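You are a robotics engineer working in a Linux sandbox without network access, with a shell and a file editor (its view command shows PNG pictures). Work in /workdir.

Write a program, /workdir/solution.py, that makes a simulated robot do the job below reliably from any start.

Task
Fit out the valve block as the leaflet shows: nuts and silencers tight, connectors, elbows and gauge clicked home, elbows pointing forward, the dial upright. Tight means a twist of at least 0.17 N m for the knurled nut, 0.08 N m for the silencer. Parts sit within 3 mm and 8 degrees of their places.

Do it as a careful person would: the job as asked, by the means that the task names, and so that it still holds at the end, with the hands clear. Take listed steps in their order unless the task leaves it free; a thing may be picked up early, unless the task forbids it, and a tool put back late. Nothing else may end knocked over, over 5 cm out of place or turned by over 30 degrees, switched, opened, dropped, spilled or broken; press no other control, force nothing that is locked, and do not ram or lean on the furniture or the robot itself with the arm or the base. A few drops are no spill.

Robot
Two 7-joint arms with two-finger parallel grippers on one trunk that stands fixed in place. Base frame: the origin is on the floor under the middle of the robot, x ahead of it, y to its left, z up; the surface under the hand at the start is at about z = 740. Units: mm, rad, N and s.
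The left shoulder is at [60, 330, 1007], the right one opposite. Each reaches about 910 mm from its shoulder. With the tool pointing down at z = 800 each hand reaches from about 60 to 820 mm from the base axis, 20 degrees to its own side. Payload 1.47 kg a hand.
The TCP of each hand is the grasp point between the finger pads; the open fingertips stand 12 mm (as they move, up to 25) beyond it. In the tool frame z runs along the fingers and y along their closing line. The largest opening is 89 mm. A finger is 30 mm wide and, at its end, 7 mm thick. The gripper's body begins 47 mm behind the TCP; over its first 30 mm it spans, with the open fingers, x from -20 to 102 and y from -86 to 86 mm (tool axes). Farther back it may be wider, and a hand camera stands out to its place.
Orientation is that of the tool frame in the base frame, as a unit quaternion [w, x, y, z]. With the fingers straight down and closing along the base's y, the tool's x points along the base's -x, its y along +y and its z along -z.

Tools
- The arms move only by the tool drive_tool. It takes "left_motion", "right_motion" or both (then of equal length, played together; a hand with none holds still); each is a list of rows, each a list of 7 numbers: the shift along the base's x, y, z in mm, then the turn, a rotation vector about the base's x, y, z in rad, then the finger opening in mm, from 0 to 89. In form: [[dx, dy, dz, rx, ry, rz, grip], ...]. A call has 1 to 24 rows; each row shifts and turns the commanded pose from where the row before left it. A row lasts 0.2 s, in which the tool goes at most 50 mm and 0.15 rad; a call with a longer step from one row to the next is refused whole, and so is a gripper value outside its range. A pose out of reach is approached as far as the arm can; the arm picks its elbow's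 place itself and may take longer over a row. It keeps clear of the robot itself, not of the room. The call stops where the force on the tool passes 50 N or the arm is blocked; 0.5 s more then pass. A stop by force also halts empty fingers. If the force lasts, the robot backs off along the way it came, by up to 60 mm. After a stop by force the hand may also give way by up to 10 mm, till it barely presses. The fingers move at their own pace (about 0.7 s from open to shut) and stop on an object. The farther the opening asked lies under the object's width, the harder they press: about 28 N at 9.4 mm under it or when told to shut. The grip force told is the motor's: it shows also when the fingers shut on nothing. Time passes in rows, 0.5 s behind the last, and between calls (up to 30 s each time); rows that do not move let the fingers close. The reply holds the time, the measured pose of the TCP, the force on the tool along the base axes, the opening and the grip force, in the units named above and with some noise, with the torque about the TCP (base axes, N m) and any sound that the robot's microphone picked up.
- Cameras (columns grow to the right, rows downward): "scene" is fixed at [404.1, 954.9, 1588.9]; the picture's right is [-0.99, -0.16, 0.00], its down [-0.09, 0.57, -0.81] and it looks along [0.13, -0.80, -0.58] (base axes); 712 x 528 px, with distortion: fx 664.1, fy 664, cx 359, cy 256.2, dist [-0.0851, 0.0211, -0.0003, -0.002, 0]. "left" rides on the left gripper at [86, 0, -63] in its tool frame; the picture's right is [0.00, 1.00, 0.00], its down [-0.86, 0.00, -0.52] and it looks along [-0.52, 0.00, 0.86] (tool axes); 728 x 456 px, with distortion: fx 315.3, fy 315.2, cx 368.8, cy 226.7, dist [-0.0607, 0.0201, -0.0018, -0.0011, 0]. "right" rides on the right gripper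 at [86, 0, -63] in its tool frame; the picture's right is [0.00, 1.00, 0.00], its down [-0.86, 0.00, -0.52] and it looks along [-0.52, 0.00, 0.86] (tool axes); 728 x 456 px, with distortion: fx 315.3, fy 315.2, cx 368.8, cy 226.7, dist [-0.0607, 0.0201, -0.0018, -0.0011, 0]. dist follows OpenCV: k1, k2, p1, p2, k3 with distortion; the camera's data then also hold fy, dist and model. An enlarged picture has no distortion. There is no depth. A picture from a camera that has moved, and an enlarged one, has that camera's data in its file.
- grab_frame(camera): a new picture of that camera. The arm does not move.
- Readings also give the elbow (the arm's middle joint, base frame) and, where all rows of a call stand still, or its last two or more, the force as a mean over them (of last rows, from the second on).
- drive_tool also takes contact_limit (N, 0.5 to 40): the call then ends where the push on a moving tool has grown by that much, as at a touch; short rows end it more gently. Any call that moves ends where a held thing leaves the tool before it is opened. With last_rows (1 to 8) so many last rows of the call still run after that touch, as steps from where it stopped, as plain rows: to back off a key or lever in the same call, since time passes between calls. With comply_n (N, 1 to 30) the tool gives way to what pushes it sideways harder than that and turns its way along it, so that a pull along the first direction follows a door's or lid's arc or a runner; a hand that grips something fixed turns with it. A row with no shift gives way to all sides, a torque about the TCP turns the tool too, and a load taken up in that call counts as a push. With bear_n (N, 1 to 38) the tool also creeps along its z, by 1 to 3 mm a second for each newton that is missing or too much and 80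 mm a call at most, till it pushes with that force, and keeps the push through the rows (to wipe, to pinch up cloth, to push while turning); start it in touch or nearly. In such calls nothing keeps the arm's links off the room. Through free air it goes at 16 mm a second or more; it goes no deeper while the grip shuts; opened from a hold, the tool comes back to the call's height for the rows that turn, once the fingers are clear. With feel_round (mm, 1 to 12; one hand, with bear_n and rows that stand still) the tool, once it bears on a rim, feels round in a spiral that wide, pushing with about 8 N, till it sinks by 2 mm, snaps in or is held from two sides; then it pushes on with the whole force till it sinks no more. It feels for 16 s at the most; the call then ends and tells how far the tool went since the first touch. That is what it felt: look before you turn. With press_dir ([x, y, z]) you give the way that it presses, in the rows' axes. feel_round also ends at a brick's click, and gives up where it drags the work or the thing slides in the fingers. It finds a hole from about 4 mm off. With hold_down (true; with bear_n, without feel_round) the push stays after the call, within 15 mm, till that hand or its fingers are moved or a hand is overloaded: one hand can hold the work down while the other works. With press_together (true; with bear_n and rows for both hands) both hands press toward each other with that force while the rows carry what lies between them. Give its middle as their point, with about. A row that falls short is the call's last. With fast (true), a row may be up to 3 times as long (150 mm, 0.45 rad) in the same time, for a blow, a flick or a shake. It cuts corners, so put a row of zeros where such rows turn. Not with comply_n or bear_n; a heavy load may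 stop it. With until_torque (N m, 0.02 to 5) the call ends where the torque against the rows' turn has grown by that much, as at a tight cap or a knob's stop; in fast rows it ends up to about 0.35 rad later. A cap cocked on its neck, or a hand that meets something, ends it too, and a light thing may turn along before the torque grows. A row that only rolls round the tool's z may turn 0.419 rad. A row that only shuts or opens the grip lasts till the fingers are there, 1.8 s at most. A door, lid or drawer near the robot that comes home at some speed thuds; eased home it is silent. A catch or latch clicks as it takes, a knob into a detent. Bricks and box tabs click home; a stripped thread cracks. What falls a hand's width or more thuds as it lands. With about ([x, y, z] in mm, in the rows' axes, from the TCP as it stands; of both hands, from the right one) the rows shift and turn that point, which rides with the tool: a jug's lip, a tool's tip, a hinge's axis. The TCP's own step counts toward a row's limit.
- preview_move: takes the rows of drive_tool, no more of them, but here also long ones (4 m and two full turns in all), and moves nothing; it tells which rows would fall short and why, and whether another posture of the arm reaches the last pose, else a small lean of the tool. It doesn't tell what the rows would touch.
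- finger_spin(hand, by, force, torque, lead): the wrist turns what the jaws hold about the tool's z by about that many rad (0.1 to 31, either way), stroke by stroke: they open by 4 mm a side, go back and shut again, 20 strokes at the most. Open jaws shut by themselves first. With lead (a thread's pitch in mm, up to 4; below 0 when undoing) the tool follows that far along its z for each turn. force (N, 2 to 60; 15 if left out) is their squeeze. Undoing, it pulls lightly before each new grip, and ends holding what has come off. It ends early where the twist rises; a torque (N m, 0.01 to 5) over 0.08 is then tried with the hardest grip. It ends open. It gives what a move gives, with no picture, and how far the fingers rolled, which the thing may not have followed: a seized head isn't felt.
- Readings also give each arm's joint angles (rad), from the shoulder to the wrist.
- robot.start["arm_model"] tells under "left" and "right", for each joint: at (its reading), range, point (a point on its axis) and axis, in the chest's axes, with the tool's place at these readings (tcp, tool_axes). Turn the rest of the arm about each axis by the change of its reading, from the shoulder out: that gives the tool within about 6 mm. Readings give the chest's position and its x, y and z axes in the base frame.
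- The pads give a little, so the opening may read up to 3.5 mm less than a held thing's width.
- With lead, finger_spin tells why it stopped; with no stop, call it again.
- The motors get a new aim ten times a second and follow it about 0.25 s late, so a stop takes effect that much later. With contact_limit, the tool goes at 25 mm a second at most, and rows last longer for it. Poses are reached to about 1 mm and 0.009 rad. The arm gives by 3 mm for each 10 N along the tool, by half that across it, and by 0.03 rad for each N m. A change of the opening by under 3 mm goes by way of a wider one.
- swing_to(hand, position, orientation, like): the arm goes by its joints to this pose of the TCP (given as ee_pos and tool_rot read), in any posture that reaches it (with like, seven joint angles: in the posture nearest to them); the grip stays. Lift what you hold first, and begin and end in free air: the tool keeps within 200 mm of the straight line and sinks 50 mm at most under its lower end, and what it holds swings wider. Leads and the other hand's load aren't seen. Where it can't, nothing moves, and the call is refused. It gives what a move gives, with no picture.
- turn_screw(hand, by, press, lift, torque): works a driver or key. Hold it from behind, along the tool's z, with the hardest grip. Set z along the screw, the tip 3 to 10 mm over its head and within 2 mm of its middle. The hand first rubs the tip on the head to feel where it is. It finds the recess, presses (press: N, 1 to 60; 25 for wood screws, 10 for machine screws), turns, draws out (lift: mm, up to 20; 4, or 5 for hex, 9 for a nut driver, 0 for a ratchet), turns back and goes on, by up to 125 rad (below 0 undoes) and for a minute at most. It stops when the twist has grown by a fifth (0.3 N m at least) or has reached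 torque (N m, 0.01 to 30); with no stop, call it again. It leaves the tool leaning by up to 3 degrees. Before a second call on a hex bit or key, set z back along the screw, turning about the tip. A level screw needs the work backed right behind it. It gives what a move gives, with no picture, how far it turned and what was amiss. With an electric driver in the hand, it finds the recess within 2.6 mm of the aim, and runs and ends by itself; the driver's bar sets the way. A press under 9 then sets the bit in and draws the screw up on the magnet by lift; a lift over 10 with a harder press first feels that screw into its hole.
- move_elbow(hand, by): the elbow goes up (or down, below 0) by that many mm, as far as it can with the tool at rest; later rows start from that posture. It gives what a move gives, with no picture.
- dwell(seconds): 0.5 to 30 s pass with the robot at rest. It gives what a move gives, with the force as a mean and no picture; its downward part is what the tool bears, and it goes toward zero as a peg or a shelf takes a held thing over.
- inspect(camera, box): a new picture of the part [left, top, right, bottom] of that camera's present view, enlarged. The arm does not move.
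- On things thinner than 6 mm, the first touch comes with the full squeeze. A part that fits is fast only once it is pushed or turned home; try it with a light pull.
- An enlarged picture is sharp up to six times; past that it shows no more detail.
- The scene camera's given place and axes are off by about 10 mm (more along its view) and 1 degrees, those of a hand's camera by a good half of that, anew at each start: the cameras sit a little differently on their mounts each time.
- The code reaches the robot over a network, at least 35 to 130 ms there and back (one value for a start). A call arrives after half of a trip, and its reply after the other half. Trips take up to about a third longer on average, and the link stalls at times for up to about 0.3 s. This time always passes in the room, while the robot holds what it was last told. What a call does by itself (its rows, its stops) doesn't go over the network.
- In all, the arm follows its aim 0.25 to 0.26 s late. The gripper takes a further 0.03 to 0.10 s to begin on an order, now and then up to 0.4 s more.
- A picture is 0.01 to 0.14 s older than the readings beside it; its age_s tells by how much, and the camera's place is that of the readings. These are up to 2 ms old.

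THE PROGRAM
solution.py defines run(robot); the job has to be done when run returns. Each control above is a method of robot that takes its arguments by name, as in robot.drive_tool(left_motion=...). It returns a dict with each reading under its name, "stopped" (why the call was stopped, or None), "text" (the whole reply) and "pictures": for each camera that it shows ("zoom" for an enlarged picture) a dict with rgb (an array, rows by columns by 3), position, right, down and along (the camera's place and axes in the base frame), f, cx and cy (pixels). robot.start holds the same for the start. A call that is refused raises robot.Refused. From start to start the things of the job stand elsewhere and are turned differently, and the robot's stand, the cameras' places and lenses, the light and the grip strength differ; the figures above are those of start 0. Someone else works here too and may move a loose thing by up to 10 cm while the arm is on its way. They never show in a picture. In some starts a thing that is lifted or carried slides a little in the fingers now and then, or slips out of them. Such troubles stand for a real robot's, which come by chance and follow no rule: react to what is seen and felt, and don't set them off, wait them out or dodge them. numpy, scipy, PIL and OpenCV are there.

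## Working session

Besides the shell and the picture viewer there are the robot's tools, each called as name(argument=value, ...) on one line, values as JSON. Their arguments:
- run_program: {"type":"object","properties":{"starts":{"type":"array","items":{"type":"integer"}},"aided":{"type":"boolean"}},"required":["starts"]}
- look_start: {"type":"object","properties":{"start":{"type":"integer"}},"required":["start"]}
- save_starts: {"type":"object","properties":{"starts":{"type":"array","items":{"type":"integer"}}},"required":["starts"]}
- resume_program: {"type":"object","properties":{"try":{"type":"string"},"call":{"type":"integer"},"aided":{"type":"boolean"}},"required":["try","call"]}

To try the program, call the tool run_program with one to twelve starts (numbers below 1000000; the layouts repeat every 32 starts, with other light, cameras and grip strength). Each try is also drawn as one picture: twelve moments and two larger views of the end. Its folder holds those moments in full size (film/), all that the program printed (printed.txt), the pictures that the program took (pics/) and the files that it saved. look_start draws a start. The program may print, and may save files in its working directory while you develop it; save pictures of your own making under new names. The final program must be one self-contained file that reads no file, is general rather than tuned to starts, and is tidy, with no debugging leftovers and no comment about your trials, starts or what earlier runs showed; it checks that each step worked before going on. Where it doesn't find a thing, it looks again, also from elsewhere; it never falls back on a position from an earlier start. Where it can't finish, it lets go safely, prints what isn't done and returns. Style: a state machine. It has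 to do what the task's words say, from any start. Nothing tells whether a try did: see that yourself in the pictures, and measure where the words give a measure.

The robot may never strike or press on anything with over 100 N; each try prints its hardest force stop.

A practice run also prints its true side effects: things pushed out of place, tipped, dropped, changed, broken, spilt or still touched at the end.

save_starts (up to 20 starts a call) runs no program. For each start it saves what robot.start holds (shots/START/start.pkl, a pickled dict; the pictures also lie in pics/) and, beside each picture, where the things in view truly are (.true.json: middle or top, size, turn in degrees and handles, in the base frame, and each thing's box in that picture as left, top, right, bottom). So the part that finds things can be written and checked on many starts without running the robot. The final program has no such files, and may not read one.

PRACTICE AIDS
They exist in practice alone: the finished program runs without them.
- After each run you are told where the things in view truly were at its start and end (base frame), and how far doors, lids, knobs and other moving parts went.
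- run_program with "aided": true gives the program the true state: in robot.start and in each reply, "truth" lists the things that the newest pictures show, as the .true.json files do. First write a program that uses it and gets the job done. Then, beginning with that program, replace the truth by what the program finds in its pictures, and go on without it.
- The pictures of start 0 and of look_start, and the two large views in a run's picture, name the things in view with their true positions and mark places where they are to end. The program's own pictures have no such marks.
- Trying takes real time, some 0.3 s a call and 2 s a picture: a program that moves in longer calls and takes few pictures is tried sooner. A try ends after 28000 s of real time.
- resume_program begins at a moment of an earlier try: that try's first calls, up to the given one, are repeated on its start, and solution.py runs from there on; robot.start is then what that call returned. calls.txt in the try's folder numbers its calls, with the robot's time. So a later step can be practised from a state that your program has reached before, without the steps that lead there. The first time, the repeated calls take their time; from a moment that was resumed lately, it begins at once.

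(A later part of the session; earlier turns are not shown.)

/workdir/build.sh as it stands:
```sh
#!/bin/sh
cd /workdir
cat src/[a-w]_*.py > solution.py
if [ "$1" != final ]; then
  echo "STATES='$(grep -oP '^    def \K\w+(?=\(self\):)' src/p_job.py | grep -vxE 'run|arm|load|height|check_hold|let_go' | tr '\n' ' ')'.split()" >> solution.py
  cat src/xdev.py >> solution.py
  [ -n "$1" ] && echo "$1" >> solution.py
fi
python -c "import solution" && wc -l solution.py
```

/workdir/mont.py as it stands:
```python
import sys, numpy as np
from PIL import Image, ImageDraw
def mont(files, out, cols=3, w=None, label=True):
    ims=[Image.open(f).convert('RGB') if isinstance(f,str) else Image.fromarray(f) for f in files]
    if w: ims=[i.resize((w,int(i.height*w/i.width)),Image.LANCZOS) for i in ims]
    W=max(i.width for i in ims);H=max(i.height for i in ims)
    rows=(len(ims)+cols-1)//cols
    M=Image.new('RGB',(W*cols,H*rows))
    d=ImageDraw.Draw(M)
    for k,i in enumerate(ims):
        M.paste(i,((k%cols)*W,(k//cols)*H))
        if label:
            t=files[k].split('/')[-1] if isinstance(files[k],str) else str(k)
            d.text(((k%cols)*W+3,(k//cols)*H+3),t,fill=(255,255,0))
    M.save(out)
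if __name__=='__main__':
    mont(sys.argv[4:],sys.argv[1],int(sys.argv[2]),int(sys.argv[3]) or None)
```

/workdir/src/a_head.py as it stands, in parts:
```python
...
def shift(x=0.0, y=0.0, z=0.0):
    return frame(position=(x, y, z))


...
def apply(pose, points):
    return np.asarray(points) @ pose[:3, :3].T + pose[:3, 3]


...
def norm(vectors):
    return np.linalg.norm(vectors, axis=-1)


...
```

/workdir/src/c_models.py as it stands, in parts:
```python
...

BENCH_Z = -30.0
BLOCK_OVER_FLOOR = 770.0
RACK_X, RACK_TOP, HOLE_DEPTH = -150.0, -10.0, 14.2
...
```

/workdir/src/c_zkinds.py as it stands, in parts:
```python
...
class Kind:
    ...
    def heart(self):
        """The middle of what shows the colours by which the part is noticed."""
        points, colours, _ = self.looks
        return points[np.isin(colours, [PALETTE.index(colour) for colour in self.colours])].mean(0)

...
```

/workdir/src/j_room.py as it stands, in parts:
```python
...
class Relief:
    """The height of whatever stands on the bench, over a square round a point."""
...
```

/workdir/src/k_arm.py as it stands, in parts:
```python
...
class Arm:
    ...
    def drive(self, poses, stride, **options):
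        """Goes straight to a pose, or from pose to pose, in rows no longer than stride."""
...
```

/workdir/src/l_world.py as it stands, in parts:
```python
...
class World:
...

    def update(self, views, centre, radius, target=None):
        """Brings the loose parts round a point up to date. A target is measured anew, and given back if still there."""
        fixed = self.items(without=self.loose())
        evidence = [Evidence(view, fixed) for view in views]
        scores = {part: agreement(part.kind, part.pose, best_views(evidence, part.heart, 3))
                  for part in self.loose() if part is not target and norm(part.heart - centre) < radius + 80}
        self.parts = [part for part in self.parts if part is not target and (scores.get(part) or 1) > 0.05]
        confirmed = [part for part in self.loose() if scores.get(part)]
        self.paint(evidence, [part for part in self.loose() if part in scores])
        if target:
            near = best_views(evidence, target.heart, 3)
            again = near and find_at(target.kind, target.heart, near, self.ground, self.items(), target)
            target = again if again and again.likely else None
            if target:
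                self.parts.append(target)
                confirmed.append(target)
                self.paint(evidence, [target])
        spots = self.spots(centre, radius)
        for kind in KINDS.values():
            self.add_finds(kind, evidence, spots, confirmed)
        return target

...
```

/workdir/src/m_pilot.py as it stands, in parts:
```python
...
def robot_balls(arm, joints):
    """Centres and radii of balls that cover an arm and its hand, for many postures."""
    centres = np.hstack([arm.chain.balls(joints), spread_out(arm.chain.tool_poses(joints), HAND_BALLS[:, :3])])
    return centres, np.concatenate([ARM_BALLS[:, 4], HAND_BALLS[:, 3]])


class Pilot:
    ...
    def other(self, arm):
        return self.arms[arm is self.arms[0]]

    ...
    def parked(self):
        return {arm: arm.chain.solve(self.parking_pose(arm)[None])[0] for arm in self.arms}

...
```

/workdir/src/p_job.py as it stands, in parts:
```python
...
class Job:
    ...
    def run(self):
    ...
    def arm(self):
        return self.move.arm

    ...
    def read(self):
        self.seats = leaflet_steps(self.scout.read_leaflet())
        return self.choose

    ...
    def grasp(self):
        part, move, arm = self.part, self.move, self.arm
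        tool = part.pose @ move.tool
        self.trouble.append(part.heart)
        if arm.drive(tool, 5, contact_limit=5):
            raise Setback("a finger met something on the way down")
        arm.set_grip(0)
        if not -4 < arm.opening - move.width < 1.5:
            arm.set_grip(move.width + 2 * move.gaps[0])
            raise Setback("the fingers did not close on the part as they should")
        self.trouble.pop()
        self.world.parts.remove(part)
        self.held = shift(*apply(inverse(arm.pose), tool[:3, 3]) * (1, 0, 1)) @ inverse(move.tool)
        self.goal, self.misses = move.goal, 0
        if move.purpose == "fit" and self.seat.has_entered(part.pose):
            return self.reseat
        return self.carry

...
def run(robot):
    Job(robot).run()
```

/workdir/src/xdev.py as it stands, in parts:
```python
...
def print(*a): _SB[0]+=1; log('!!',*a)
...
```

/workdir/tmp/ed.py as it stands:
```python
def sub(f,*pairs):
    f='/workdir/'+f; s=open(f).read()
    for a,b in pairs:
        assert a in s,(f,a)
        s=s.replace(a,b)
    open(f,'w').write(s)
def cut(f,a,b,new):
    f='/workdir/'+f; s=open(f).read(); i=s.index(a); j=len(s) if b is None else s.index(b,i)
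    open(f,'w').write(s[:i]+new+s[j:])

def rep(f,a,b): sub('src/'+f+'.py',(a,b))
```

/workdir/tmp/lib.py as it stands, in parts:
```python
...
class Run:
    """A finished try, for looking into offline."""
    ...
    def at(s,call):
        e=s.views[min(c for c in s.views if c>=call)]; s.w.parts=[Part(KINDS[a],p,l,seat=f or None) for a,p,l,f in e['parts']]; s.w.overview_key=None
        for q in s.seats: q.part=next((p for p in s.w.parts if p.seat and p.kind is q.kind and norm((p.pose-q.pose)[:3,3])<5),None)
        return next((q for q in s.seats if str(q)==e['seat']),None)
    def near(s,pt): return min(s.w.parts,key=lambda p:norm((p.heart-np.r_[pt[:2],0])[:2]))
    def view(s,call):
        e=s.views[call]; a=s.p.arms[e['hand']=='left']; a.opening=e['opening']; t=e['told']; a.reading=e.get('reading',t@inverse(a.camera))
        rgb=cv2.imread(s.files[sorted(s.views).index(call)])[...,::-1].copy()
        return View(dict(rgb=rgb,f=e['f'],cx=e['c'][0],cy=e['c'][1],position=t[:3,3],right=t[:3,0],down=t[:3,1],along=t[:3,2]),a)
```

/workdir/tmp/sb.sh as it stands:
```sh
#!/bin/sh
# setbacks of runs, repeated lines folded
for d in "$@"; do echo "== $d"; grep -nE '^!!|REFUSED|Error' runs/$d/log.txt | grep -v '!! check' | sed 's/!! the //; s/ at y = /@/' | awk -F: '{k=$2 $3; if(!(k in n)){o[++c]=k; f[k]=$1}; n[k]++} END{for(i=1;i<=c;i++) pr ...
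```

View /workdir/tmp/m.png

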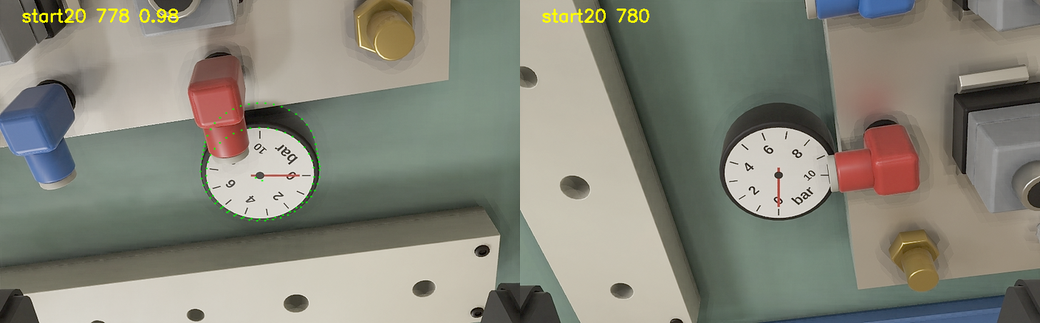

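```bash
cd /workdir && cat > tmp/e1.py <<'E'
exec(open('/workdir/tmp/ed.py').read())
rep('l_world','''    def update(self''','''    def overhang(self, points):
        """How far points before the block must go forward to be out from under the fitted parts."""
        points = points[points[:, 0] < BLOCK_FRONT]
        roofs = Relief([part.item for part in self.parts if part.seat], (BLOCK_FRONT, 0), 160, 1.0)
        return next((step for step in range(10) if (roofs.at(points - step * X, 2) < points[:, 2] + 5).all()), 0)

    def update(self''')
rep('c_models','BENCH_Z = -30.0\n','BENCH_Z, BLOCK_FRONT = -30.0, -50.0\n')
rep('p_job','''        self.goal, self.misses = move.goal, 0
''','''        self.goal, self.misses = move.goal, 0
        if part.heart[0] < BLOCK_FRONT and (forward := self.world.overhang(apply(arm.pose, self.load))):
            arm.drive(shift(-forward - 1, 0, 2) @ arm.aim, 3, contact_limit=8)
''')
rep('l_world','''        """How far points before the block must go forward to be out from under the fitted parts."""
        points = points[points[:, 0] < BLOCK_FRONT]
''','''        """How far points before the block must go forward to be out from under the fitted parts."""
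''')
E
python3 tmp/e1.py; cat > tmp/d3.py <<'E'
exec(open('/workdir/tmp/lib.py').read())
r=Run('024_start20'); s=r.at(785); p=r.near((-72,-87)); t=time.time(); print(r.w.overhang(apply(p.pose,p.kind.points)),time.time()-t)
E
python3 tmp/d3.py; ./build.sh
```

```text
6 0.06747150421142578
2644 solution.py
```

run_program(starts=[17,13,1,21,16,19])

```text
start 17: the program ran to its end; ended at 2249 s after 976 calls; force stops 0; side effects: none; picture: runs/025_start17/film.png
truly, at the start (base frame, mm): solenoid coil middle [300.0, -35.0, 757.0], turned -80.0 degrees; solenoid coil middle [630.0, -109.0, 757.0], turned -118.0 degrees; solenoid coil middle [644.0, 67.0, 757.0], turned -8.0 degrees; solenoid coil middle [470.0, 35.0, 761.0], turned -115.0 degrees; knurled nut middle [508.0, -603.0, 746.0], turned 102.0 degrees; coil connector middle [428.0, -612.0, 754.0], turned -88.0 degrees; blue elbow middle [446.0, -295.0, 747.0], turned -79.0 degrees; knurled nut middle [299.0, -225.0, 746.0], turned 72.0 degrees; coil connector middle [385.0, -511.0, 758.0], turned 35.0 degrees; red elbow middle [299.0, -120.0, 747.0], turned -48.0 degrees; knurled nut middle [379.0, -610.0, 746.0], turned -153.0 degrees; coil connector middle [298.0, -444.0, 754.0], turned 115.0 degrees; blue elbow middle [437.0, -68.0, 747.0], turned -101.0 degrees; knurled nut middle [512.0, -417.0, 749.0], turned 8.0 degrees; coil connector middle [435.0, -356.0, 754.0], turned -27.0 degrees; red elbow middle [288.0, -359.0, 747.0], turned 164.0 degrees
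truly, at the end (base frame, mm): solenoid coil middle [535.0, -267.0, 787.0], turned -90.0 degrees; solenoid coil middle [534.0, -321.0, 787.0], turned -91.0 degrees; solenoid coil middle [534.0, -159.0, 787.0], turned -90.0 degrees; solenoid coil middle [535.0, -213.0, 787.0], turned -90.0 degrees; knurled nut middle [548.0, -267.0, 810.0], turned 89.0 degrees; coil connector middle [517.0, -321.0, 797.0], turned -91.0 degrees; blue elbow middle [478.0, -267.0, 778.0], turned -90.0 degrees; knurled nut middle [548.0, -159.0, 810.0], turned 43.0 degrees; coil connector middle [519.0, -267.0, 797.0], turned 90.0 degrees; red elbow middle [478.0, -321.0, 778.0], turned -91.0 degrees; knurled nut middle [548.0, -321.0, 810.0], turned -125.0 degrees; coil connector middle [518.0, -213.0, 797.0], turned 180.0 degrees; blue elbow middle [478.0, -159.0, 778.0], turned -90.0 degrees; knurled nut middle [548.0, -213.0, 810.0], turned 41.0 degrees; coil connector middle [518.0, -159.0, 797.0], turned 0.0 degrees; red elbow middle [478.0, -213.0, 778.0], turned -90.0 degrees
t 2249 cpu 151 calls 976 effort {'silencer130': 4, 'blue elbow81': 3, 'red elbow27': 8, 'red elbow-81': 15} left []

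start 13: the program ran to its end; ended at 1871 s after 782 calls; force stops 0; side effects: none; picture: runs/025_start13/film.png
truly, at the start (base frame, mm): solenoid coil middle [407.0, 130.0, 757.0], turned 111.0 degrees; solenoid coil middle [804.0, 134.0, 757.0], turned 32.0 degrees; solenoid coil middle [662.0, 89.0, 761.0], turned -94.0 degrees; solenoid coil middle [530.0, -159.0, 757.0], turned -71.0 degrees; knurled nut middle [395.0, -478.0, 746.0], turned -74.0 degrees; coil connector middle [431.0, -357.0, 754.0], turned -24.0 degrees; blue elbow middle [722.0, -223.0, 747.0], turned 156.0 degrees; knurled nut middle [395.0, -415.0, 746.0], turned -7.0 degrees; coil connector middle [681.0, -317.0, 754.0], turned 34.0 degrees; red elbow middle [399.0, -64.0, 747.0], turned 109.0 degrees; knurled nut middle [736.0, -531.0, 746.0], turned 2.0 degrees; coil connector middle [402.0, -275.0, 754.0], turned 44.0 degrees; blue elbow middle [664.0, 133.0, 751.0], turned -175.0 degrees; knurled nut middle [540.0, -249.0, 746.0], turned -161.0 degrees; coil connector middle [520.0, -379.0, 758.0], turned -64.0 degrees; red elbow middle [533.0, -28.0, 747.0], turned -95.0 degrees
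truly, at the end (base frame, mm): solenoid coil middle [635.0, -113.0, 787.0], turned -90.0 degrees; solenoid coil middle [635.0, -59.0, 787.0], turned -90.0 degrees; solenoid coil middle [635.0, -167.0, 787.0], turned -90.0 degrees; solenoid coil middle [635.0, -221.0, 787.0], turned -90.0 degrees; knurled nut middle [648.0, -167.0, 810.0], turned -42.0 degrees; coil connector middle [619.0, -167.0, 797.0], turned 0.0 degrees; blue elbow middle [578.0, -167.0, 778.0], turned -90.0 degrees; knurled nut middle [648.0, -113.0, 810.0], turned 10.0 degrees; coil connector middle [618.0, -113.0, 797.0], turned 90.0 degrees; red elbow middle [578.0, -221.0, 778.0], turned -90.0 degrees; knurled nut middle [648.0, -221.0, 810.0], turned -34.0 degrees; coil connector middle [618.0, -59.0, 797.0], turned 90.0 degrees; blue elbow middle [578.0, -59.0, 778.0], turned -90.0 degrees; knurled nut middle [648.0, -59.0, 810.0], turned -170.0 degrees; coil connector middle [618.0, -221.0, 797.0], turned -90.0 degrees; red elbow middle [578.0, -113.0, 778.0], turned -90.0 degrees
t 1870 cpu 92 calls 782 effort {'blue elbow-27': 3} left []

start 1: the program ran to its end; ended at 1870 s after 784 calls; force stops 0; side effects: none; picture: runs/025_start1/film.png
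truly, at the start (base frame, mm): solenoid coil middle [317.0, 65.0, 757.0], turned 149.0 degrees; solenoid coil middle [469.0, 280.0, 757.0], turned 180.0 degrees; solenoid coil middle [447.0, -39.0, 757.0], turned -13.0 degrees; solenoid coil middle [406.0, 155.0, 761.0], turned -98.0 degrees; knurled nut middle [456.0, -141.0, 746.0], turned -123.0 degrees; coil connector middle [530.0, -381.0, 758.0], turned 164.0 degrees; blue elbow middle [346.0, -380.0, 747.0], turned -141.0 degrees; knurled nut middle [570.0, -446.0, 750.0], turned 78.0 degrees; coil connector middle [660.0, -509.0, 754.0], turned -26.0 degrees; red elbow middle [298.0, -303.0, 747.0], turned 126.0 degrees; knurled nut middle [650.0, -77.0, 746.0], turned -177.0 degrees; coil connector middle [426.0, -272.0, 754.0], turned 4.0 degrees; blue elbow middle [619.0, -22.0, 747.0], turned -49.0 degrees; knurled nut middle [440.0, -213.0, 746.0], turned 171.0 degrees; coil connector middle [639.0, -347.0, 754.0], turned -16.0 degrees; red elbow middle [522.0, -297.0, 765.0], turned 161.0 degrees
truly, at the end (base frame, mm): solenoid coil middle [534.0, -166.0, 787.0], turned -90.0 degrees; solenoid coil middle [534.0, -58.0, 787.0], turned -90.0 degrees; solenoid coil middle [535.0, -221.0, 787.0], turned -90.0 degrees; solenoid coil middle [535.0, -112.0, 787.0], turned -90.0 degrees; knurled nut middle [548.0, -113.0, 810.0], turned -126.0 degrees; coil connector middle [518.0, -166.0, 797.0], turned 180.0 degrees; blue elbow middle [478.0, -167.0, 778.0], turned -90.0 degrees; knurled nut middle [548.0, -221.0, 810.0], turned 106.0 degrees; coil connector middle [519.0, -220.0, 797.0], turned 0.0 degrees; red elbow middle [478.0, -113.0, 778.0], turned -90.0 degrees; knurled nut middle [548.0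, -59.0, 810.0], turned 172.0 degrees; coil connector middle [518.0, -58.0, 797.0], turned 0.0 degrees; blue elbow middle [478.0, -59.0, 778.0], turned -90.0 degrees; knurled nut middle [548.0, -167.0, 810.0], turned 159.0 degrees; coil connector middle [519.0, -112.0, 797.0], turned 0.0 degrees; red elbow middle [478.0, -221.0, 778.0], turned -90.0 degrees
t 1870 cpu 102 calls 784 effort {'silencer130': 5, 'blue elbow81': 3, 'blue elbow-27': 3} left []

start 21: the program ran to its end; ended at 1957 s after 792 calls; force stops 0; side effects: none; picture: runs/025_start21/film.png
truly, at the start (base frame, mm): solenoid coil middle [568.0, 38.0, 757.0], turned 170.0 degrees; solenoid coil middle [359.0, 205.0, 761.0], turned 176.0 degrees; solenoid coil middle [249.0, 37.0, 757.0], turned 13.0 degrees; solenoid coil middle [472.0, 304.0, 757.0], turned 85.0 degrees; knurled nut middle [640.0, -351.0, 746.0], turned -18.0 degrees; coil connector middle [231.0, -425.0, 754.0], turned 147.0 degrees; blue elbow middle [451.0, 78.0, 747.0], turned 173.0 degrees; knurled nut middle [362.0, -100.0, 746.0], turned 163.0 degrees; coil connector middle [388.0, -309.0, 758.0], turned 141.0 degrees; red elbow middle [318.0, -356.0, 752.0], turned -160.0 degrees; knurled nut middle [458.0, -454.0, 746.0], turned 110.0 degrees; coil connector middle [257.0, -309.0, 754.0], turned -172.0 degrees; blue elbow middle [562.0, 144.0, 754.0], turned 6.0 degrees; knurled nut middle [590.0, -78.0, 746.0], turned -96.0 degrees; coil connector middle [539.0, -91.0, 754.0], turned 50.0 degrees; red elbow middle [355.0, -456.0, 747.0], turned 126.0 degrees
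truly, at the end (base frame, mm): solenoid coil middle [485.0, -171.0, 787.0], turned -90.0 degrees; solenoid coil middle [484.0, -62.0, 787.0], turned -90.0 degrees; solenoid coil middle [485.0, -117.0, 787.0], turned -90.0 degrees; solenoid coil middle [484.0, -8.0, 787.0], turned -90.0 degrees; knurled nut middle [498.0, -117.0, 810.0], turned 9.0 degrees; coil connector middle [469.0, -171.0, 797.0], turned 179.0 degrees; blue elbow middle [428.0, -117.0, 778.0], turned -90.0 degrees; knurled nut middle [498.0, -63.0, 810.0], turned 160.0 degrees; coil connector middle [468.0, -62.0, 797.0], turned 180.0 degrees; red elbow middle [428.0, -63.0, 778.0], turned -90.0 degrees; knurled nut middle [498.0, -171.0, 810.0], turned 145.0 degrees; coil connector middle [469.0, -117.0, 797.0], turned 179.0 degrees; blue elbow middle [428.0, -9.0, 778.0], turned -90.0 degrees; knurled nut middle [498.0, -9.0, 810.0], turned -111.0 degrees; coil connector middle [467.0, -8.0, 797.0], turned 90.0 degrees; red elbow middle [428.0, -171.0, 778.0], turned -90.0 degrees
t 1957 cpu 94 calls 792 effort {'nut-81': 5, 'blue elbow81': 3, 'red elbow27': 3} left []

start 16: the program ran to its end; ended at 1986 s after 849 calls; force stops 0; side effects: none; picture: runs/025_start16/film.png
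truly, at the start (base frame, mm): solenoid coil middle [388.0, -80.0, 757.0], turned -109.0 degrees; solenoid coil middle [423.0, 329.0, 757.0], turned 14.0 degrees; solenoid coil middle [259.0, 176.0, 757.0], turned 102.0 degrees; solenoid coil middle [594.0, 56.0, 757.0], turned 169.0 degrees; knurled nut middle [413.0, -369.0, 750.0], turned 35.0 degrees; coil connector middle [389.0, -454.0, 754.0], turned 83.0 degrees; blue elbow middle [251.0, -172.0, 747.0], turned -159.0 degrees; knurled nut middle [534.0, -120.0, 746.0], turned 4.0 degrees; coil connector middle [341.0, -387.0, 758.0], turned -124.0 degrees; red elbow middle [255.0, 99.0, 747.0], turned -161.0 degrees; knurled nut middle [256.0, -96.0, 746.0], turned -41.0 degrees; coil connector middle [253.0, -271.0, 754.0], turned -123.0 degrees; blue elbow middle [599.0, -225.0, 747.0], turned -41.0 degrees; knurled nut middle [554.0, -14.0, 746.0], turned -70.0 degrees; coil connector middle [388.0, -240.0, 754.0], turned 3.0 degrees; red elbow middle [262.0, -36.0, 747.0], turned 46.0 degrees
truly, at the end (base frame, mm): solenoid coil middle [485.0, -170.0, 787.0], turned -90.0 degrees; solenoid coil middle [484.0, -8.0, 787.0], turned -90.0 degrees; solenoid coil middle [485.0, -62.0, 787.0], turned -89.0 degrees; solenoid coil middle [485.0, -117.0, 787.0], turned -90.0 degrees; knurled nut middle [498.0, -171.0, 810.0], turned 55.0 degrees; coil connector middle [469.0, -170.0, 797.0], turned 90.0 degrees; blue elbow middle [428.0, -9.0, 778.0], turned -90.0 degrees; knurled nut middle [498.0, -63.0, 810.0], turned 10.0 degrees; coil connector middle [469.0, -117.0, 797.0], turned 0.0 degrees; red elbow middle [428.0, -63.0, 778.0], turned -90.0 degrees; knurled nut middle [498.0, -117.0, 810.0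], turned -66.0 degrees; coil connector middle [469.0, -63.0, 797.0], turned -90.0 degrees; blue elbow middle [428.0, -117.0, 778.0], turned -90.0 degrees; knurled nut middle [498.0, -9.0, 810.0], turned -64.0 degrees; coil connector middle [467.0, -8.0, 797.0], turned 0.0 degrees; red elbow middle [428.0, -171.0, 778.0], turned -90.0 degrees
t 1986 cpu 107 calls 849 effort {'coil27': 4, 'red elbow27': 6, 'blue elbow-27': 3, 'red elbow-81': 3} left []

start 19: the program ran to its end; ended at 2039 s after 873 calls; force stops 0; side effects: none; picture: runs/025_start19/film.png
truly, at the start (base frame, mm): solenoid coil middle [561.0, 45.0, 757.0], turned 152.0 degrees; solenoid coil middle [547.0, -156.0, 757.0], turned 16.0 degrees; solenoid coil middle [384.0, -182.0, 757.0], turned -141.0 degrees; solenoid coil middle [417.0, 233.0, 757.0], turned -128.0 degrees; knurled nut middle [257.0, -289.0, 746.0], turned -5.0 degrees; coil connector middle [386.0, -258.0, 754.0], turned 104.0 degrees; blue elbow middle [302.0, 191.0, 747.0], turned 70.0 degrees; knurled nut middle [363.0, -538.0, 746.0], turned -102.0 degrees; coil connector middle [489.0, -554.0, 754.0], turned -58.0 degrees; red elbow middle [400.0, -66.0, 747.0], turned -7.0 degrees; knurled nut middle [450.0, -353.0, 749.0], turned -164.0 degrees; coil connector middle [270.0, -410.0, 754.0], turned -128.0 degrees; blue elbow middle [486.0, 21.0, 752.0], turned -53.0 degrees; knurled nut middle [479.0, -502.0, 750.0], turned 176.0 degrees; coil connector middle [591.0, -517.0, 754.0], turned 8.0 degrees; red elbow middle [575.0, -246.0, 747.0], turned -141.0 degrees
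truly, at the end (base frame, mm): solenoid coil middle [485.0, -163.0, 787.0], turned -90.0 degrees; solenoid coil middle [485.0, -217.0, 787.0], turned -90.0 degrees; solenoid coil middle [485.0, -271.0, 787.0], turned -90.0 degrees; solenoid coil middle [485.0, -108.0, 787.0], turned -90.0 degrees; knurled nut middle [498.0, -271.0, 810.0], turned -30.0 degrees; coil connector middle [468.0, -108.0, 797.0], turned 90.0 degrees; blue elbow middle [428.0, -109.0, 778.0], turned -90.0 degrees; knurled nut middle [498.0, -217.0, 810.0], turned -65.0 degrees; coil connector middle [468.0, -271.0, 797.0], turned -90.0 degrees; red elbow middle [428.0, -163.0, 778.0], turned -90.0 degrees; knurled nut middle [498.0, -109.0, 810.0], turned -137.0 degrees; coil connector middle [469.0, -163.0, 797.0], turned -90.0 degrees; blue elbow middle [428.0, -217.0, 778.0], turned -90.0 degrees; knurled nut middle [498.0, -163.0, 810.0], turned -156.0 degrees; coil connector middle [469.0, -217.0, 797.0], turned 0.0 degrees; red elbow middle [428.0, -271.0, 778.0], turned -90.0 degrees
t 2039 cpu 134 calls 873 effort {'nut81': 3, 'nut-81': 5, 'red elbow27': 3, 'blue elbow-27': 9, 'red elbow-81': 3} left []
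```

```bash
cd /workdir; N=20 tmp/sb.sh 025_start17 025_start13 025_start1 025_start21 025_start16 025_start19; cat > tmp/end.py <<'E'
# end.py run... -> the block as the last review pictures show it, rectified
exec(open('/workdir/tmp/lib.py').read())
ims=[]
for d in sys.argv[1:]:
    r=Run(d); cs=sorted(r.views)[-2:]; row=[]
    for c in cs:
        v=r.view(c); im=(255*(v.rgb/255.)**0.7).astype('u1'); im=cv2.resize(im,(728,456))[::-1,::-1].copy()
        row.append(im[60:400])
    im=np.hstack(row); cv2.putText(im,d[4:],(10,30),0,0.8,(255,255,0),2); ims.append(im)
cv2.imwrite('/workdir/tmp/m.png',np.vstack(ims)[...,::-1])
E
python3 tmp/end.py 025_start17 025_start13 025_start1 025_start21
```

```text
== 025_start17
1057    REFUSED swing_to it found no way there; nothing moved [ 1.4   0.63  0.    1.64 -0.65  1.41  2.43] x6
1064 red elbow@27 the left arm was held short of its aim x4
1343 red elbow@-81 the left arm was held short of its aim x5
1379    REFUSED swing_to it found no way there; nothing moved [ 1.42  0.61  0.    1.68 -0.71  1.34  2.38] x6
1446    REFUSED swing_to it found no way there; nothing moved [ 1.38  0.65  0.    1.6  -0.64  1.43  2.42] x3
1453    REFUSED swing_to it found no way there; nothing moved [ 1.37  0.74  0.    1.6  -0.66  1.35  2.48] 
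1469    REFUSED swing_to it found no way there; nothing moved [ 1.38  0.65  0.    1.6  -0.64  1.43  2.43] x3
1476    REFUSED swing_to it found no way there; nothing moved [ 1.37  0.74  0.    1.6  -0.65  1.36  2.48] 
== 025_start13
== 025_start1
== 025_start21
495 nut@-81 the part does not lie as it did 
506 nut@-81 the part is not where it was 
== 025_start16
246 coil@27 the part does not lie as it did 
257 coil@27 the part is not where it was 
617 connector@81 the part is not where it was 
976 red elbow@27 the right arm was held short of its aim x3
== 025_start19
346 nut@81 a finger met something on the way down 
559 nut@-81 a finger met something on the way down 
1168 blue elbow@-27 the right arm was stopped in row 1 (right hand) 
1209 blue elbow@-27 the left arm was held short of its aim x3
```

View /workdir/tmp/m.png

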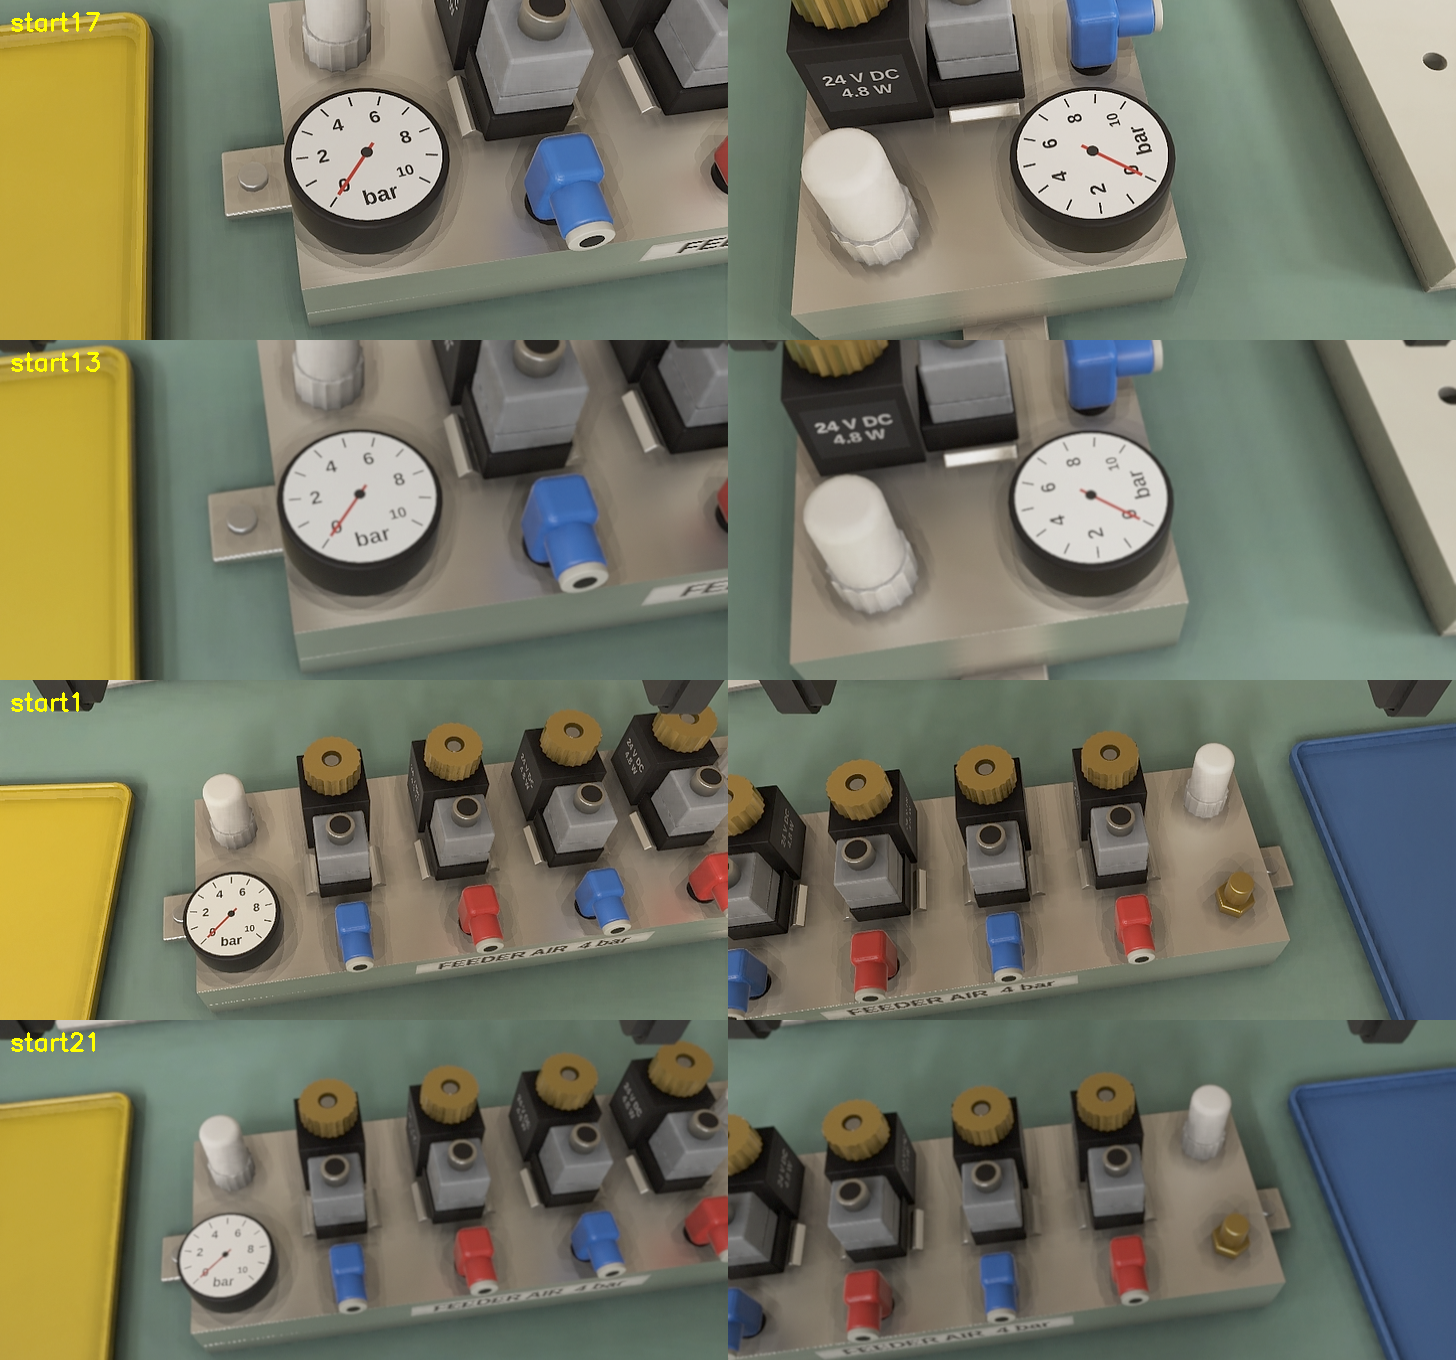

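```bash
cd /workdir && sed -n '1044,1066p' runs/025_start17/log.txt | cut -c1-330 | sed 's/F \[[^]]*\] Tz [-0-9.]*//; s/right hand out of reach, approached as far as the arm can//; s/left hand out of reach, approached as far as the arm can//; s/  */ /g'; grep -h "out of reach" runs/025*/log.txt | sed 's/F \[[^]]*\] Tz [-0-9.]*//; s/. [a-z]* hand out of reach, approached as far as the arm can//; s/  */ /g' | cut -c1-230; for d in 17 13; do grep -A40 "^# review" runs/025_start$d/log.txt | grep "fit gauge"; done
```

```text
 pic 622 r eye [ 42. 78. 130.] at [-38. 81. 15.]
 fit blue elbow 1 1.00 0.47 [-0.51 -0.23 -0.79] [-0. -0. -0.01]
# choose the blue elbow at y = 81 call 622 cpu 87
# examine the red elbow at y = 27 call 622 cpu 87
 623 swing r t1626 [-218.1 114.5 67.8] w 88.90 q [ 0.7 -0.3 0. 2.8 0. 0.7 0.3] room 157 
 pic 624 r eye [-144. 140. 117.] at [-224. 112. -23.]
 625 swing r t1628 [-221.5 105.3 67.7] w 88.90 q [ 0.6 -0.3 0.1 2.8 0. 0.7 1.9] room 98 
 pic 626 r eye [-196. 31. 118.] at [-224. 112. -23.]
 fit red elbow 2 0.90 0.62 [ 0.07 -1.06 0.48] [ 0. -0.01 -0.23]
 part [-224.02 110.77 -22.8 ] tilt 90 True 0.65 0.90 move left hole 26.60 (6.0, 6.0) lean [45. 45.] tool [-6.3 22.86 25.72] goal [-150. 90. -6.]
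# approach the red elbow at y = 27 call 626 cpu 90
 627 drive l t1632 [-250.5 639.6 312. ] w 38.50 q [-0.3 -0.9 -0. 2.4 -0. 1.6 -2.6] room 123 
 628 swing r t1638 [-249.1 -120.7 312.1] w 88.90 q [-0.1 -0.9 -0. 2.4 -0. 1.6 -2.4] room 121 
 REFUSED swing_to it found no way there; nothing moved [ 1.4 0.63 0. 1.64 -0.65 1.41 2.43]
 630 swing l t1641 [-97.7 440.8 253.3] w 38.50 q [ 0.5 -0.1 0. 2. -0.3 1.5 -0.1] room 157 
 REFUSED swing_to it found no way there; nothing moved [ 1.4 0.63 0. 1.64 -0.65 1.41 2.43]
 632 swing l t1644 [-116.2 262.6 174.6] w 38.50 q [ 0.9 0.3 0. 1.8 -0.5 1.5 1.2] room 123 
 REFUSED swing_to it found no way there; nothing moved [ 1.4 0.63 0. 1.64 -0.65 1.41 2.43]
 634 drive l {'contact_limit': 10} t1649 [-178.5 181.4 120.1] w 38.50 q [ 1.1 0.4 0.1 1.8 -0.6 1.4 1.9] room 93 
 635 drive l {'contact_limit': 10} t1654 [-230.5 112.6 73.5] w 38.50 q [ 1.3 0.6 0.1 1.7 -0.7 1.4 2.4] room 59 | : row 21 (row 21: the arm would meet the other arm; short by 4.0 mm and 0.017 rad)
!! the red elbow at y = 27: the left arm was held short of its aim
# recover the red elbow at y = 27 call 635 cpu 90
# choose the red elbow at y = 27 call 635 cpu 90
 598 drive r t1604 [-214.2 193.3 13.9] rel [-62.63 78.63 -1.92] w 26.40 q [ 1.4 0.6 -0.1 1.8 -0.4 1.3 0.1] room 104 : row 7 (row 7: the arm would meet the other arm; short by 3.0 mm and 0.105 rad)
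 600 drive r t1607 [-214.3 193.5 13.9] rel [-62.7 78.82 -1.91] w 26.40 q [ 1.4 0.6 -0.1 1.8 -0.4 1.3 0.1] room 108 : row 2 (row 2: the arm would meet the other arm; short by 3.0 mm and 0.105 rad)
 602 drive r t1609 [-214.2 193.4 12.7] rel [-62.61 78.72 -3.11] w 26.40 q [ 1.4 0.6 -0.1 1.8 -0.4 1.3 0.1] room 107 : row 2 (row 2: the arm would meet the other arm; short by 3.0 mm and 0.105 rad)
 635 drive l {'contact_limit': 10} t1654 [-230.5 112.6 73.5] w 38.50 q [ 1.3 0.6 0.1 1.7 -0.7 1.4 2.4] room 59 : row 21 (row 21: the arm would meet the other arm; short by 4.0 mm and 0.017 rad)
 653 drive l t1686 [-177.5 16. 44.2] rel [-30.37 -62.42 17.48] w 26.40 q [ 1.5 0.9 -0.5 1.2 0.2 1.3 -1.5] room 16 : row 21 (row 21: the arm would meet the other arm; short by 7.0 mm and 0.07 rad)
 655 drive l t1689 [-177.8 15.9 44. ] rel [-30.73 -62.54 17.28] w 26.40 q [ 1.5 0.9 -0.5 1.2 0.2 1.3 -1.5] room 16 : row 5 (row 5: the arm would meet the other arm; short by 13.0 mm and 0.087 rad)
 657 drive l t1692 [-177.9 15.8 44.3] rel [-30.83 -62.64 17.58] w 26.40 q [ 1.5 0.9 -0.5 1.2 0.2 1.3 -1.5] room 16 : row 5 (row 5: the arm would meet the other arm; short by 13.0 mm and 0.087 rad)
 785 drive l {'contact_limit': 10} t1890 [-230. 108.7 73.2] w 38.30 q [ 1.3 0.6 0.1 1.6 -0.7 1.4 2.4] room 55 : row 21 (row 21: the arm would meet the other arm; short by 4.0 mm and 0.017 rad)
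 814 drive l {'contact_limit': 10} t1947 [-225.4 109.4 77.9] w 38.30 q [ 1.3 0.5 0.1 1.7 -0.7 1.3 2.3] room 69 : row 19 (row 19: the arm would meet the other arm; short by 4.0 mm and 0.017 rad)
 828 drive l {'contact_limit': 10} t1979 [-226.4 109.2 77.9] w 38.30 q [ 1.3 0.5 0.1 1.7 -0.7 1.3 2.3] room 69 : row 19 (row 19: the arm would meet the other arm; short by 3.0 mm and 0.017 rad)
 862 drive l {'contact_limit': 10} t2044 [-227.6 104.2 67.5] w 38.30 q [ 1.3 0.6 0.1 1.6 -0.7 1.4 2.4] room 51 : row 1 (row 1: the arm would meet the other arm; short by 5.0 mm and 0.0 rad)
 878 drive l {'contact_limit': 10} t2078 [-226.9 105.2 66.1] w 38.30 q [ 1.3 0.6 0.1 1.6 -0.7 1.4 2.4] room 51 : row 1 (row 1: the arm would meet the other arm; short by 4.0 mm and 0.0 rad)
 714 drive l t1794 [-212.7 85.1 21. ] rel [-54.08 15.37 -1.11] w 26.30 q [ 1.6 0.6 -0.3 1.8 -0.4 1.2 -1.1] room 104 : row 15 (row 15: the arm would meet the other arm; short by 4.0 mm and 0.14 rad)
 716 drive l t1796 [-212.9 85.4 23.2] rel [-54.11 15.53 1.04] w 26.30 q [ 1.6 0.6 -0.3 1.8 -0.4 1.2 -1.1] room 105 : row 2 (row 2: the arm would meet the other arm; short by 10.0 mm and 0.052 rad)
 718 drive l t1799 [-210.6 84.9 23.5] rel [-51.57 14.84 1.28] w 26.30 q [ 1.6 0.6 -0.3 1.9 -0.4 1.2 -1.1] room 105 : row 2 (row 2: the arm would meet the other arm; short by 8.0 mm and 0.035 rad)
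    fit gauge 2 0.99 0.40 [ 0.31 -0.36  0.03] [0.01 0.01 2.14]
    fit gauge 2 0.99 0.81 [-0.   -0.08  0.48] [0.04 0.03 1.78]
    fit gauge 2 0.99 0.40 [-0.2   0.01 -0.02] [ 0.01 -0.05  0.48]
    fit gauge 2 0.97 0.81 [0.16 0.42 0.1 ] [-0.01 -0.    1.65]
```

```bash
cd /workdir && cat > tmp/d4.py <<'E'
exec(open('/workdir/tmp/lib.py').read())
cases=[('025_start16',0,[1.4,0.6,-0.1,1.8,-0.4,1.3,0.1]),('025_start17',1,[1.3,0.6,0.1,1.7,-0.7,1.4,2.4]),('025_start17',1,[1.5,0.9,-0.5,1.2,0.2,1.3,-1.5]),('025_start17',1,[1.3,0.5,0.1,1.7,-0.7,1.3,2.3]),('025_start19',1,[1.6,0.6,-0.3,1.8,-0.4,1.2,-1.1])]
for d,h,q in cases:
    r=Run(d); a=r.p.arms[h]; o=r.p.other(a); c,rad=robot_balls(a,np.array([q])); oc,orad=robot_balls(o,r.p.parked[o])
    D=norm(c[0][:,None]-oc[0])-rad[:,None]-orad; i,j=np.unravel_index(D.argmin(),D.shape)
    print(d,h,'min',D.min().round(),i,j,'own',(c[0,i]-o.chain.shoulder).round(),'other',(oc[0,j]-o.chain.shoulder).round(),'wrist',(c[0,12:]-o.chain.shoulder).round().tolist())
    print('    per other ball',D.min(0).round(), 'to shoulder',(norm(c[0]-o.chain.shoulder)-rad).min().round())
print((oc[0]-o.chain.shoulder).round().tolist(), o.chain.points[0]-o.chain.shoulder,o.chain.axes[0])
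E
python3 tmp/d4.py; ls runs/025_start17 runs/025_start17/film
```

```text
025_start16 0 min 8.0 13 0 own [ 135. -114.  -29.] other [ 27. -81.   0.] wrist [[119.0, -177.0, 11.0], [135.0, -114.0, -29.0], [150.0, -145.0, -71.0], [199.0, -244.0, -205.0], [170.0, -187.0, -127.0], [201.0, -140.0, -202.0]]
    per other ball [  8.  70. 149. 212. 250. 324. 307. 270. 252. 305. 337. 330. 267. 289. 253. 124. 190. 141.] to shoulder 133.0
025_start17 1 min -21.0 13 0 own [99. 90.  1.] other [12. 84.  0.] wrist [[94.0, 155.0, 41.0], [99.0, 90.0, 1.0], [127.0, 117.0, -38.0], [217.0, 199.0, -160.0], [165.0, 151.0, -89.0], [234.0, 207.0, -58.0]]
    per other ball [-21.  49. 125. 190. 251. 300. 282. 255. 234. 252. 268. 253. 197. 214. 175.  67. 108.  55.] to shoulder 88.0
025_start17 1 min -27.0 13 15 own [242.  37.  56.] other [210. -30.  95.] wrist [[200.0, 100.0, 67.0], [242.0, 37.0, 56.0], [247.0, 50.0, 3.0], [264.0, 92.0, -163.0], [255.0, 68.0, -67.0], [188.0, 34.0, -124.0]]
    per other ball [ 88. 136. 192. 243. 272. 334. 304. 260. 225. 250. 256. 230. 187. 185. 136. -27.  52.  37.] to shoulder 183.0
025_start17 1 min -3.0 13 0 own [94. 91. 64.] other [12. 84.  0.] wrist [[92.0, 162.0, 92.0], [94.0, 91.0, 64.0], [124.0, 108.0, 21.0], [216.0, 163.0, -113.0], [163.0, 131.0, -35.0], [239.0, 182.0, -14.0]]
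    per other ball [ -3.  39. 105. 166. 228. 266. 243. 217. 194. 211. 232. 223. 160. 179. 146.  59.  92.  40.] to shoulder 100.0
025_start19 1 min -2.0 13 0 own [115. 107. -13.] other [12. 84.  0.] wrist [[101.0, 174.0, 20.0], [115.0, 107.0, -13.0], [137.0, 133.0, -56.0], [207.0, 215.0, -190.0], [167.0, 168.0, -112.0], [119.0, 159.0, -193.0]]
    per other ball [ -2.  68. 147. 211. 257. 324. 306. 266. 241. 285. 307. 292. 230. 248. 211.  87. 145.  95.] to shoulder 112.0
[[12.0, 84.0, 0.0], [-44.0, 82.0, 43.0], [-106.0, 45.0, 85.0], [-157.0, 22.0, 122.0], [-198.0, 33.0, 220.0], [-209.0, -46.0, 221.0], [-153.0, -44.0, 257.0], [-100.0, -11.0, 291.0], [-29.0, 4.0, 311.0], [24.0, -49.0, 315.0], [69.0, -90.0, 319.0], [124.0, -90.0, 322.0], [136.0, -14.0, 322.0], [211.0, -30.0, 322.0], [211.0, -30.0, 267.0], [210.0, -30.0, 95.0], [210.0, -30.0, 195.0], [151.0, 31.0, 155.0]] [ 0.  0. -0.] [ 0. -0.  1.]
runs/025_start17:
calls.txt
ev.pkl
film
film.png
log.txt
pics
printed.txt
solution.py

runs/025_start17/film:
00_0s.png
01_40s.png
02_108s.png
03_154s.png
04_304s.png
05_476s.png
06_776s.png
07_1068s.png
08_1400s.png
09_1638s.png
10_2013s.png
11_2249s.png
```

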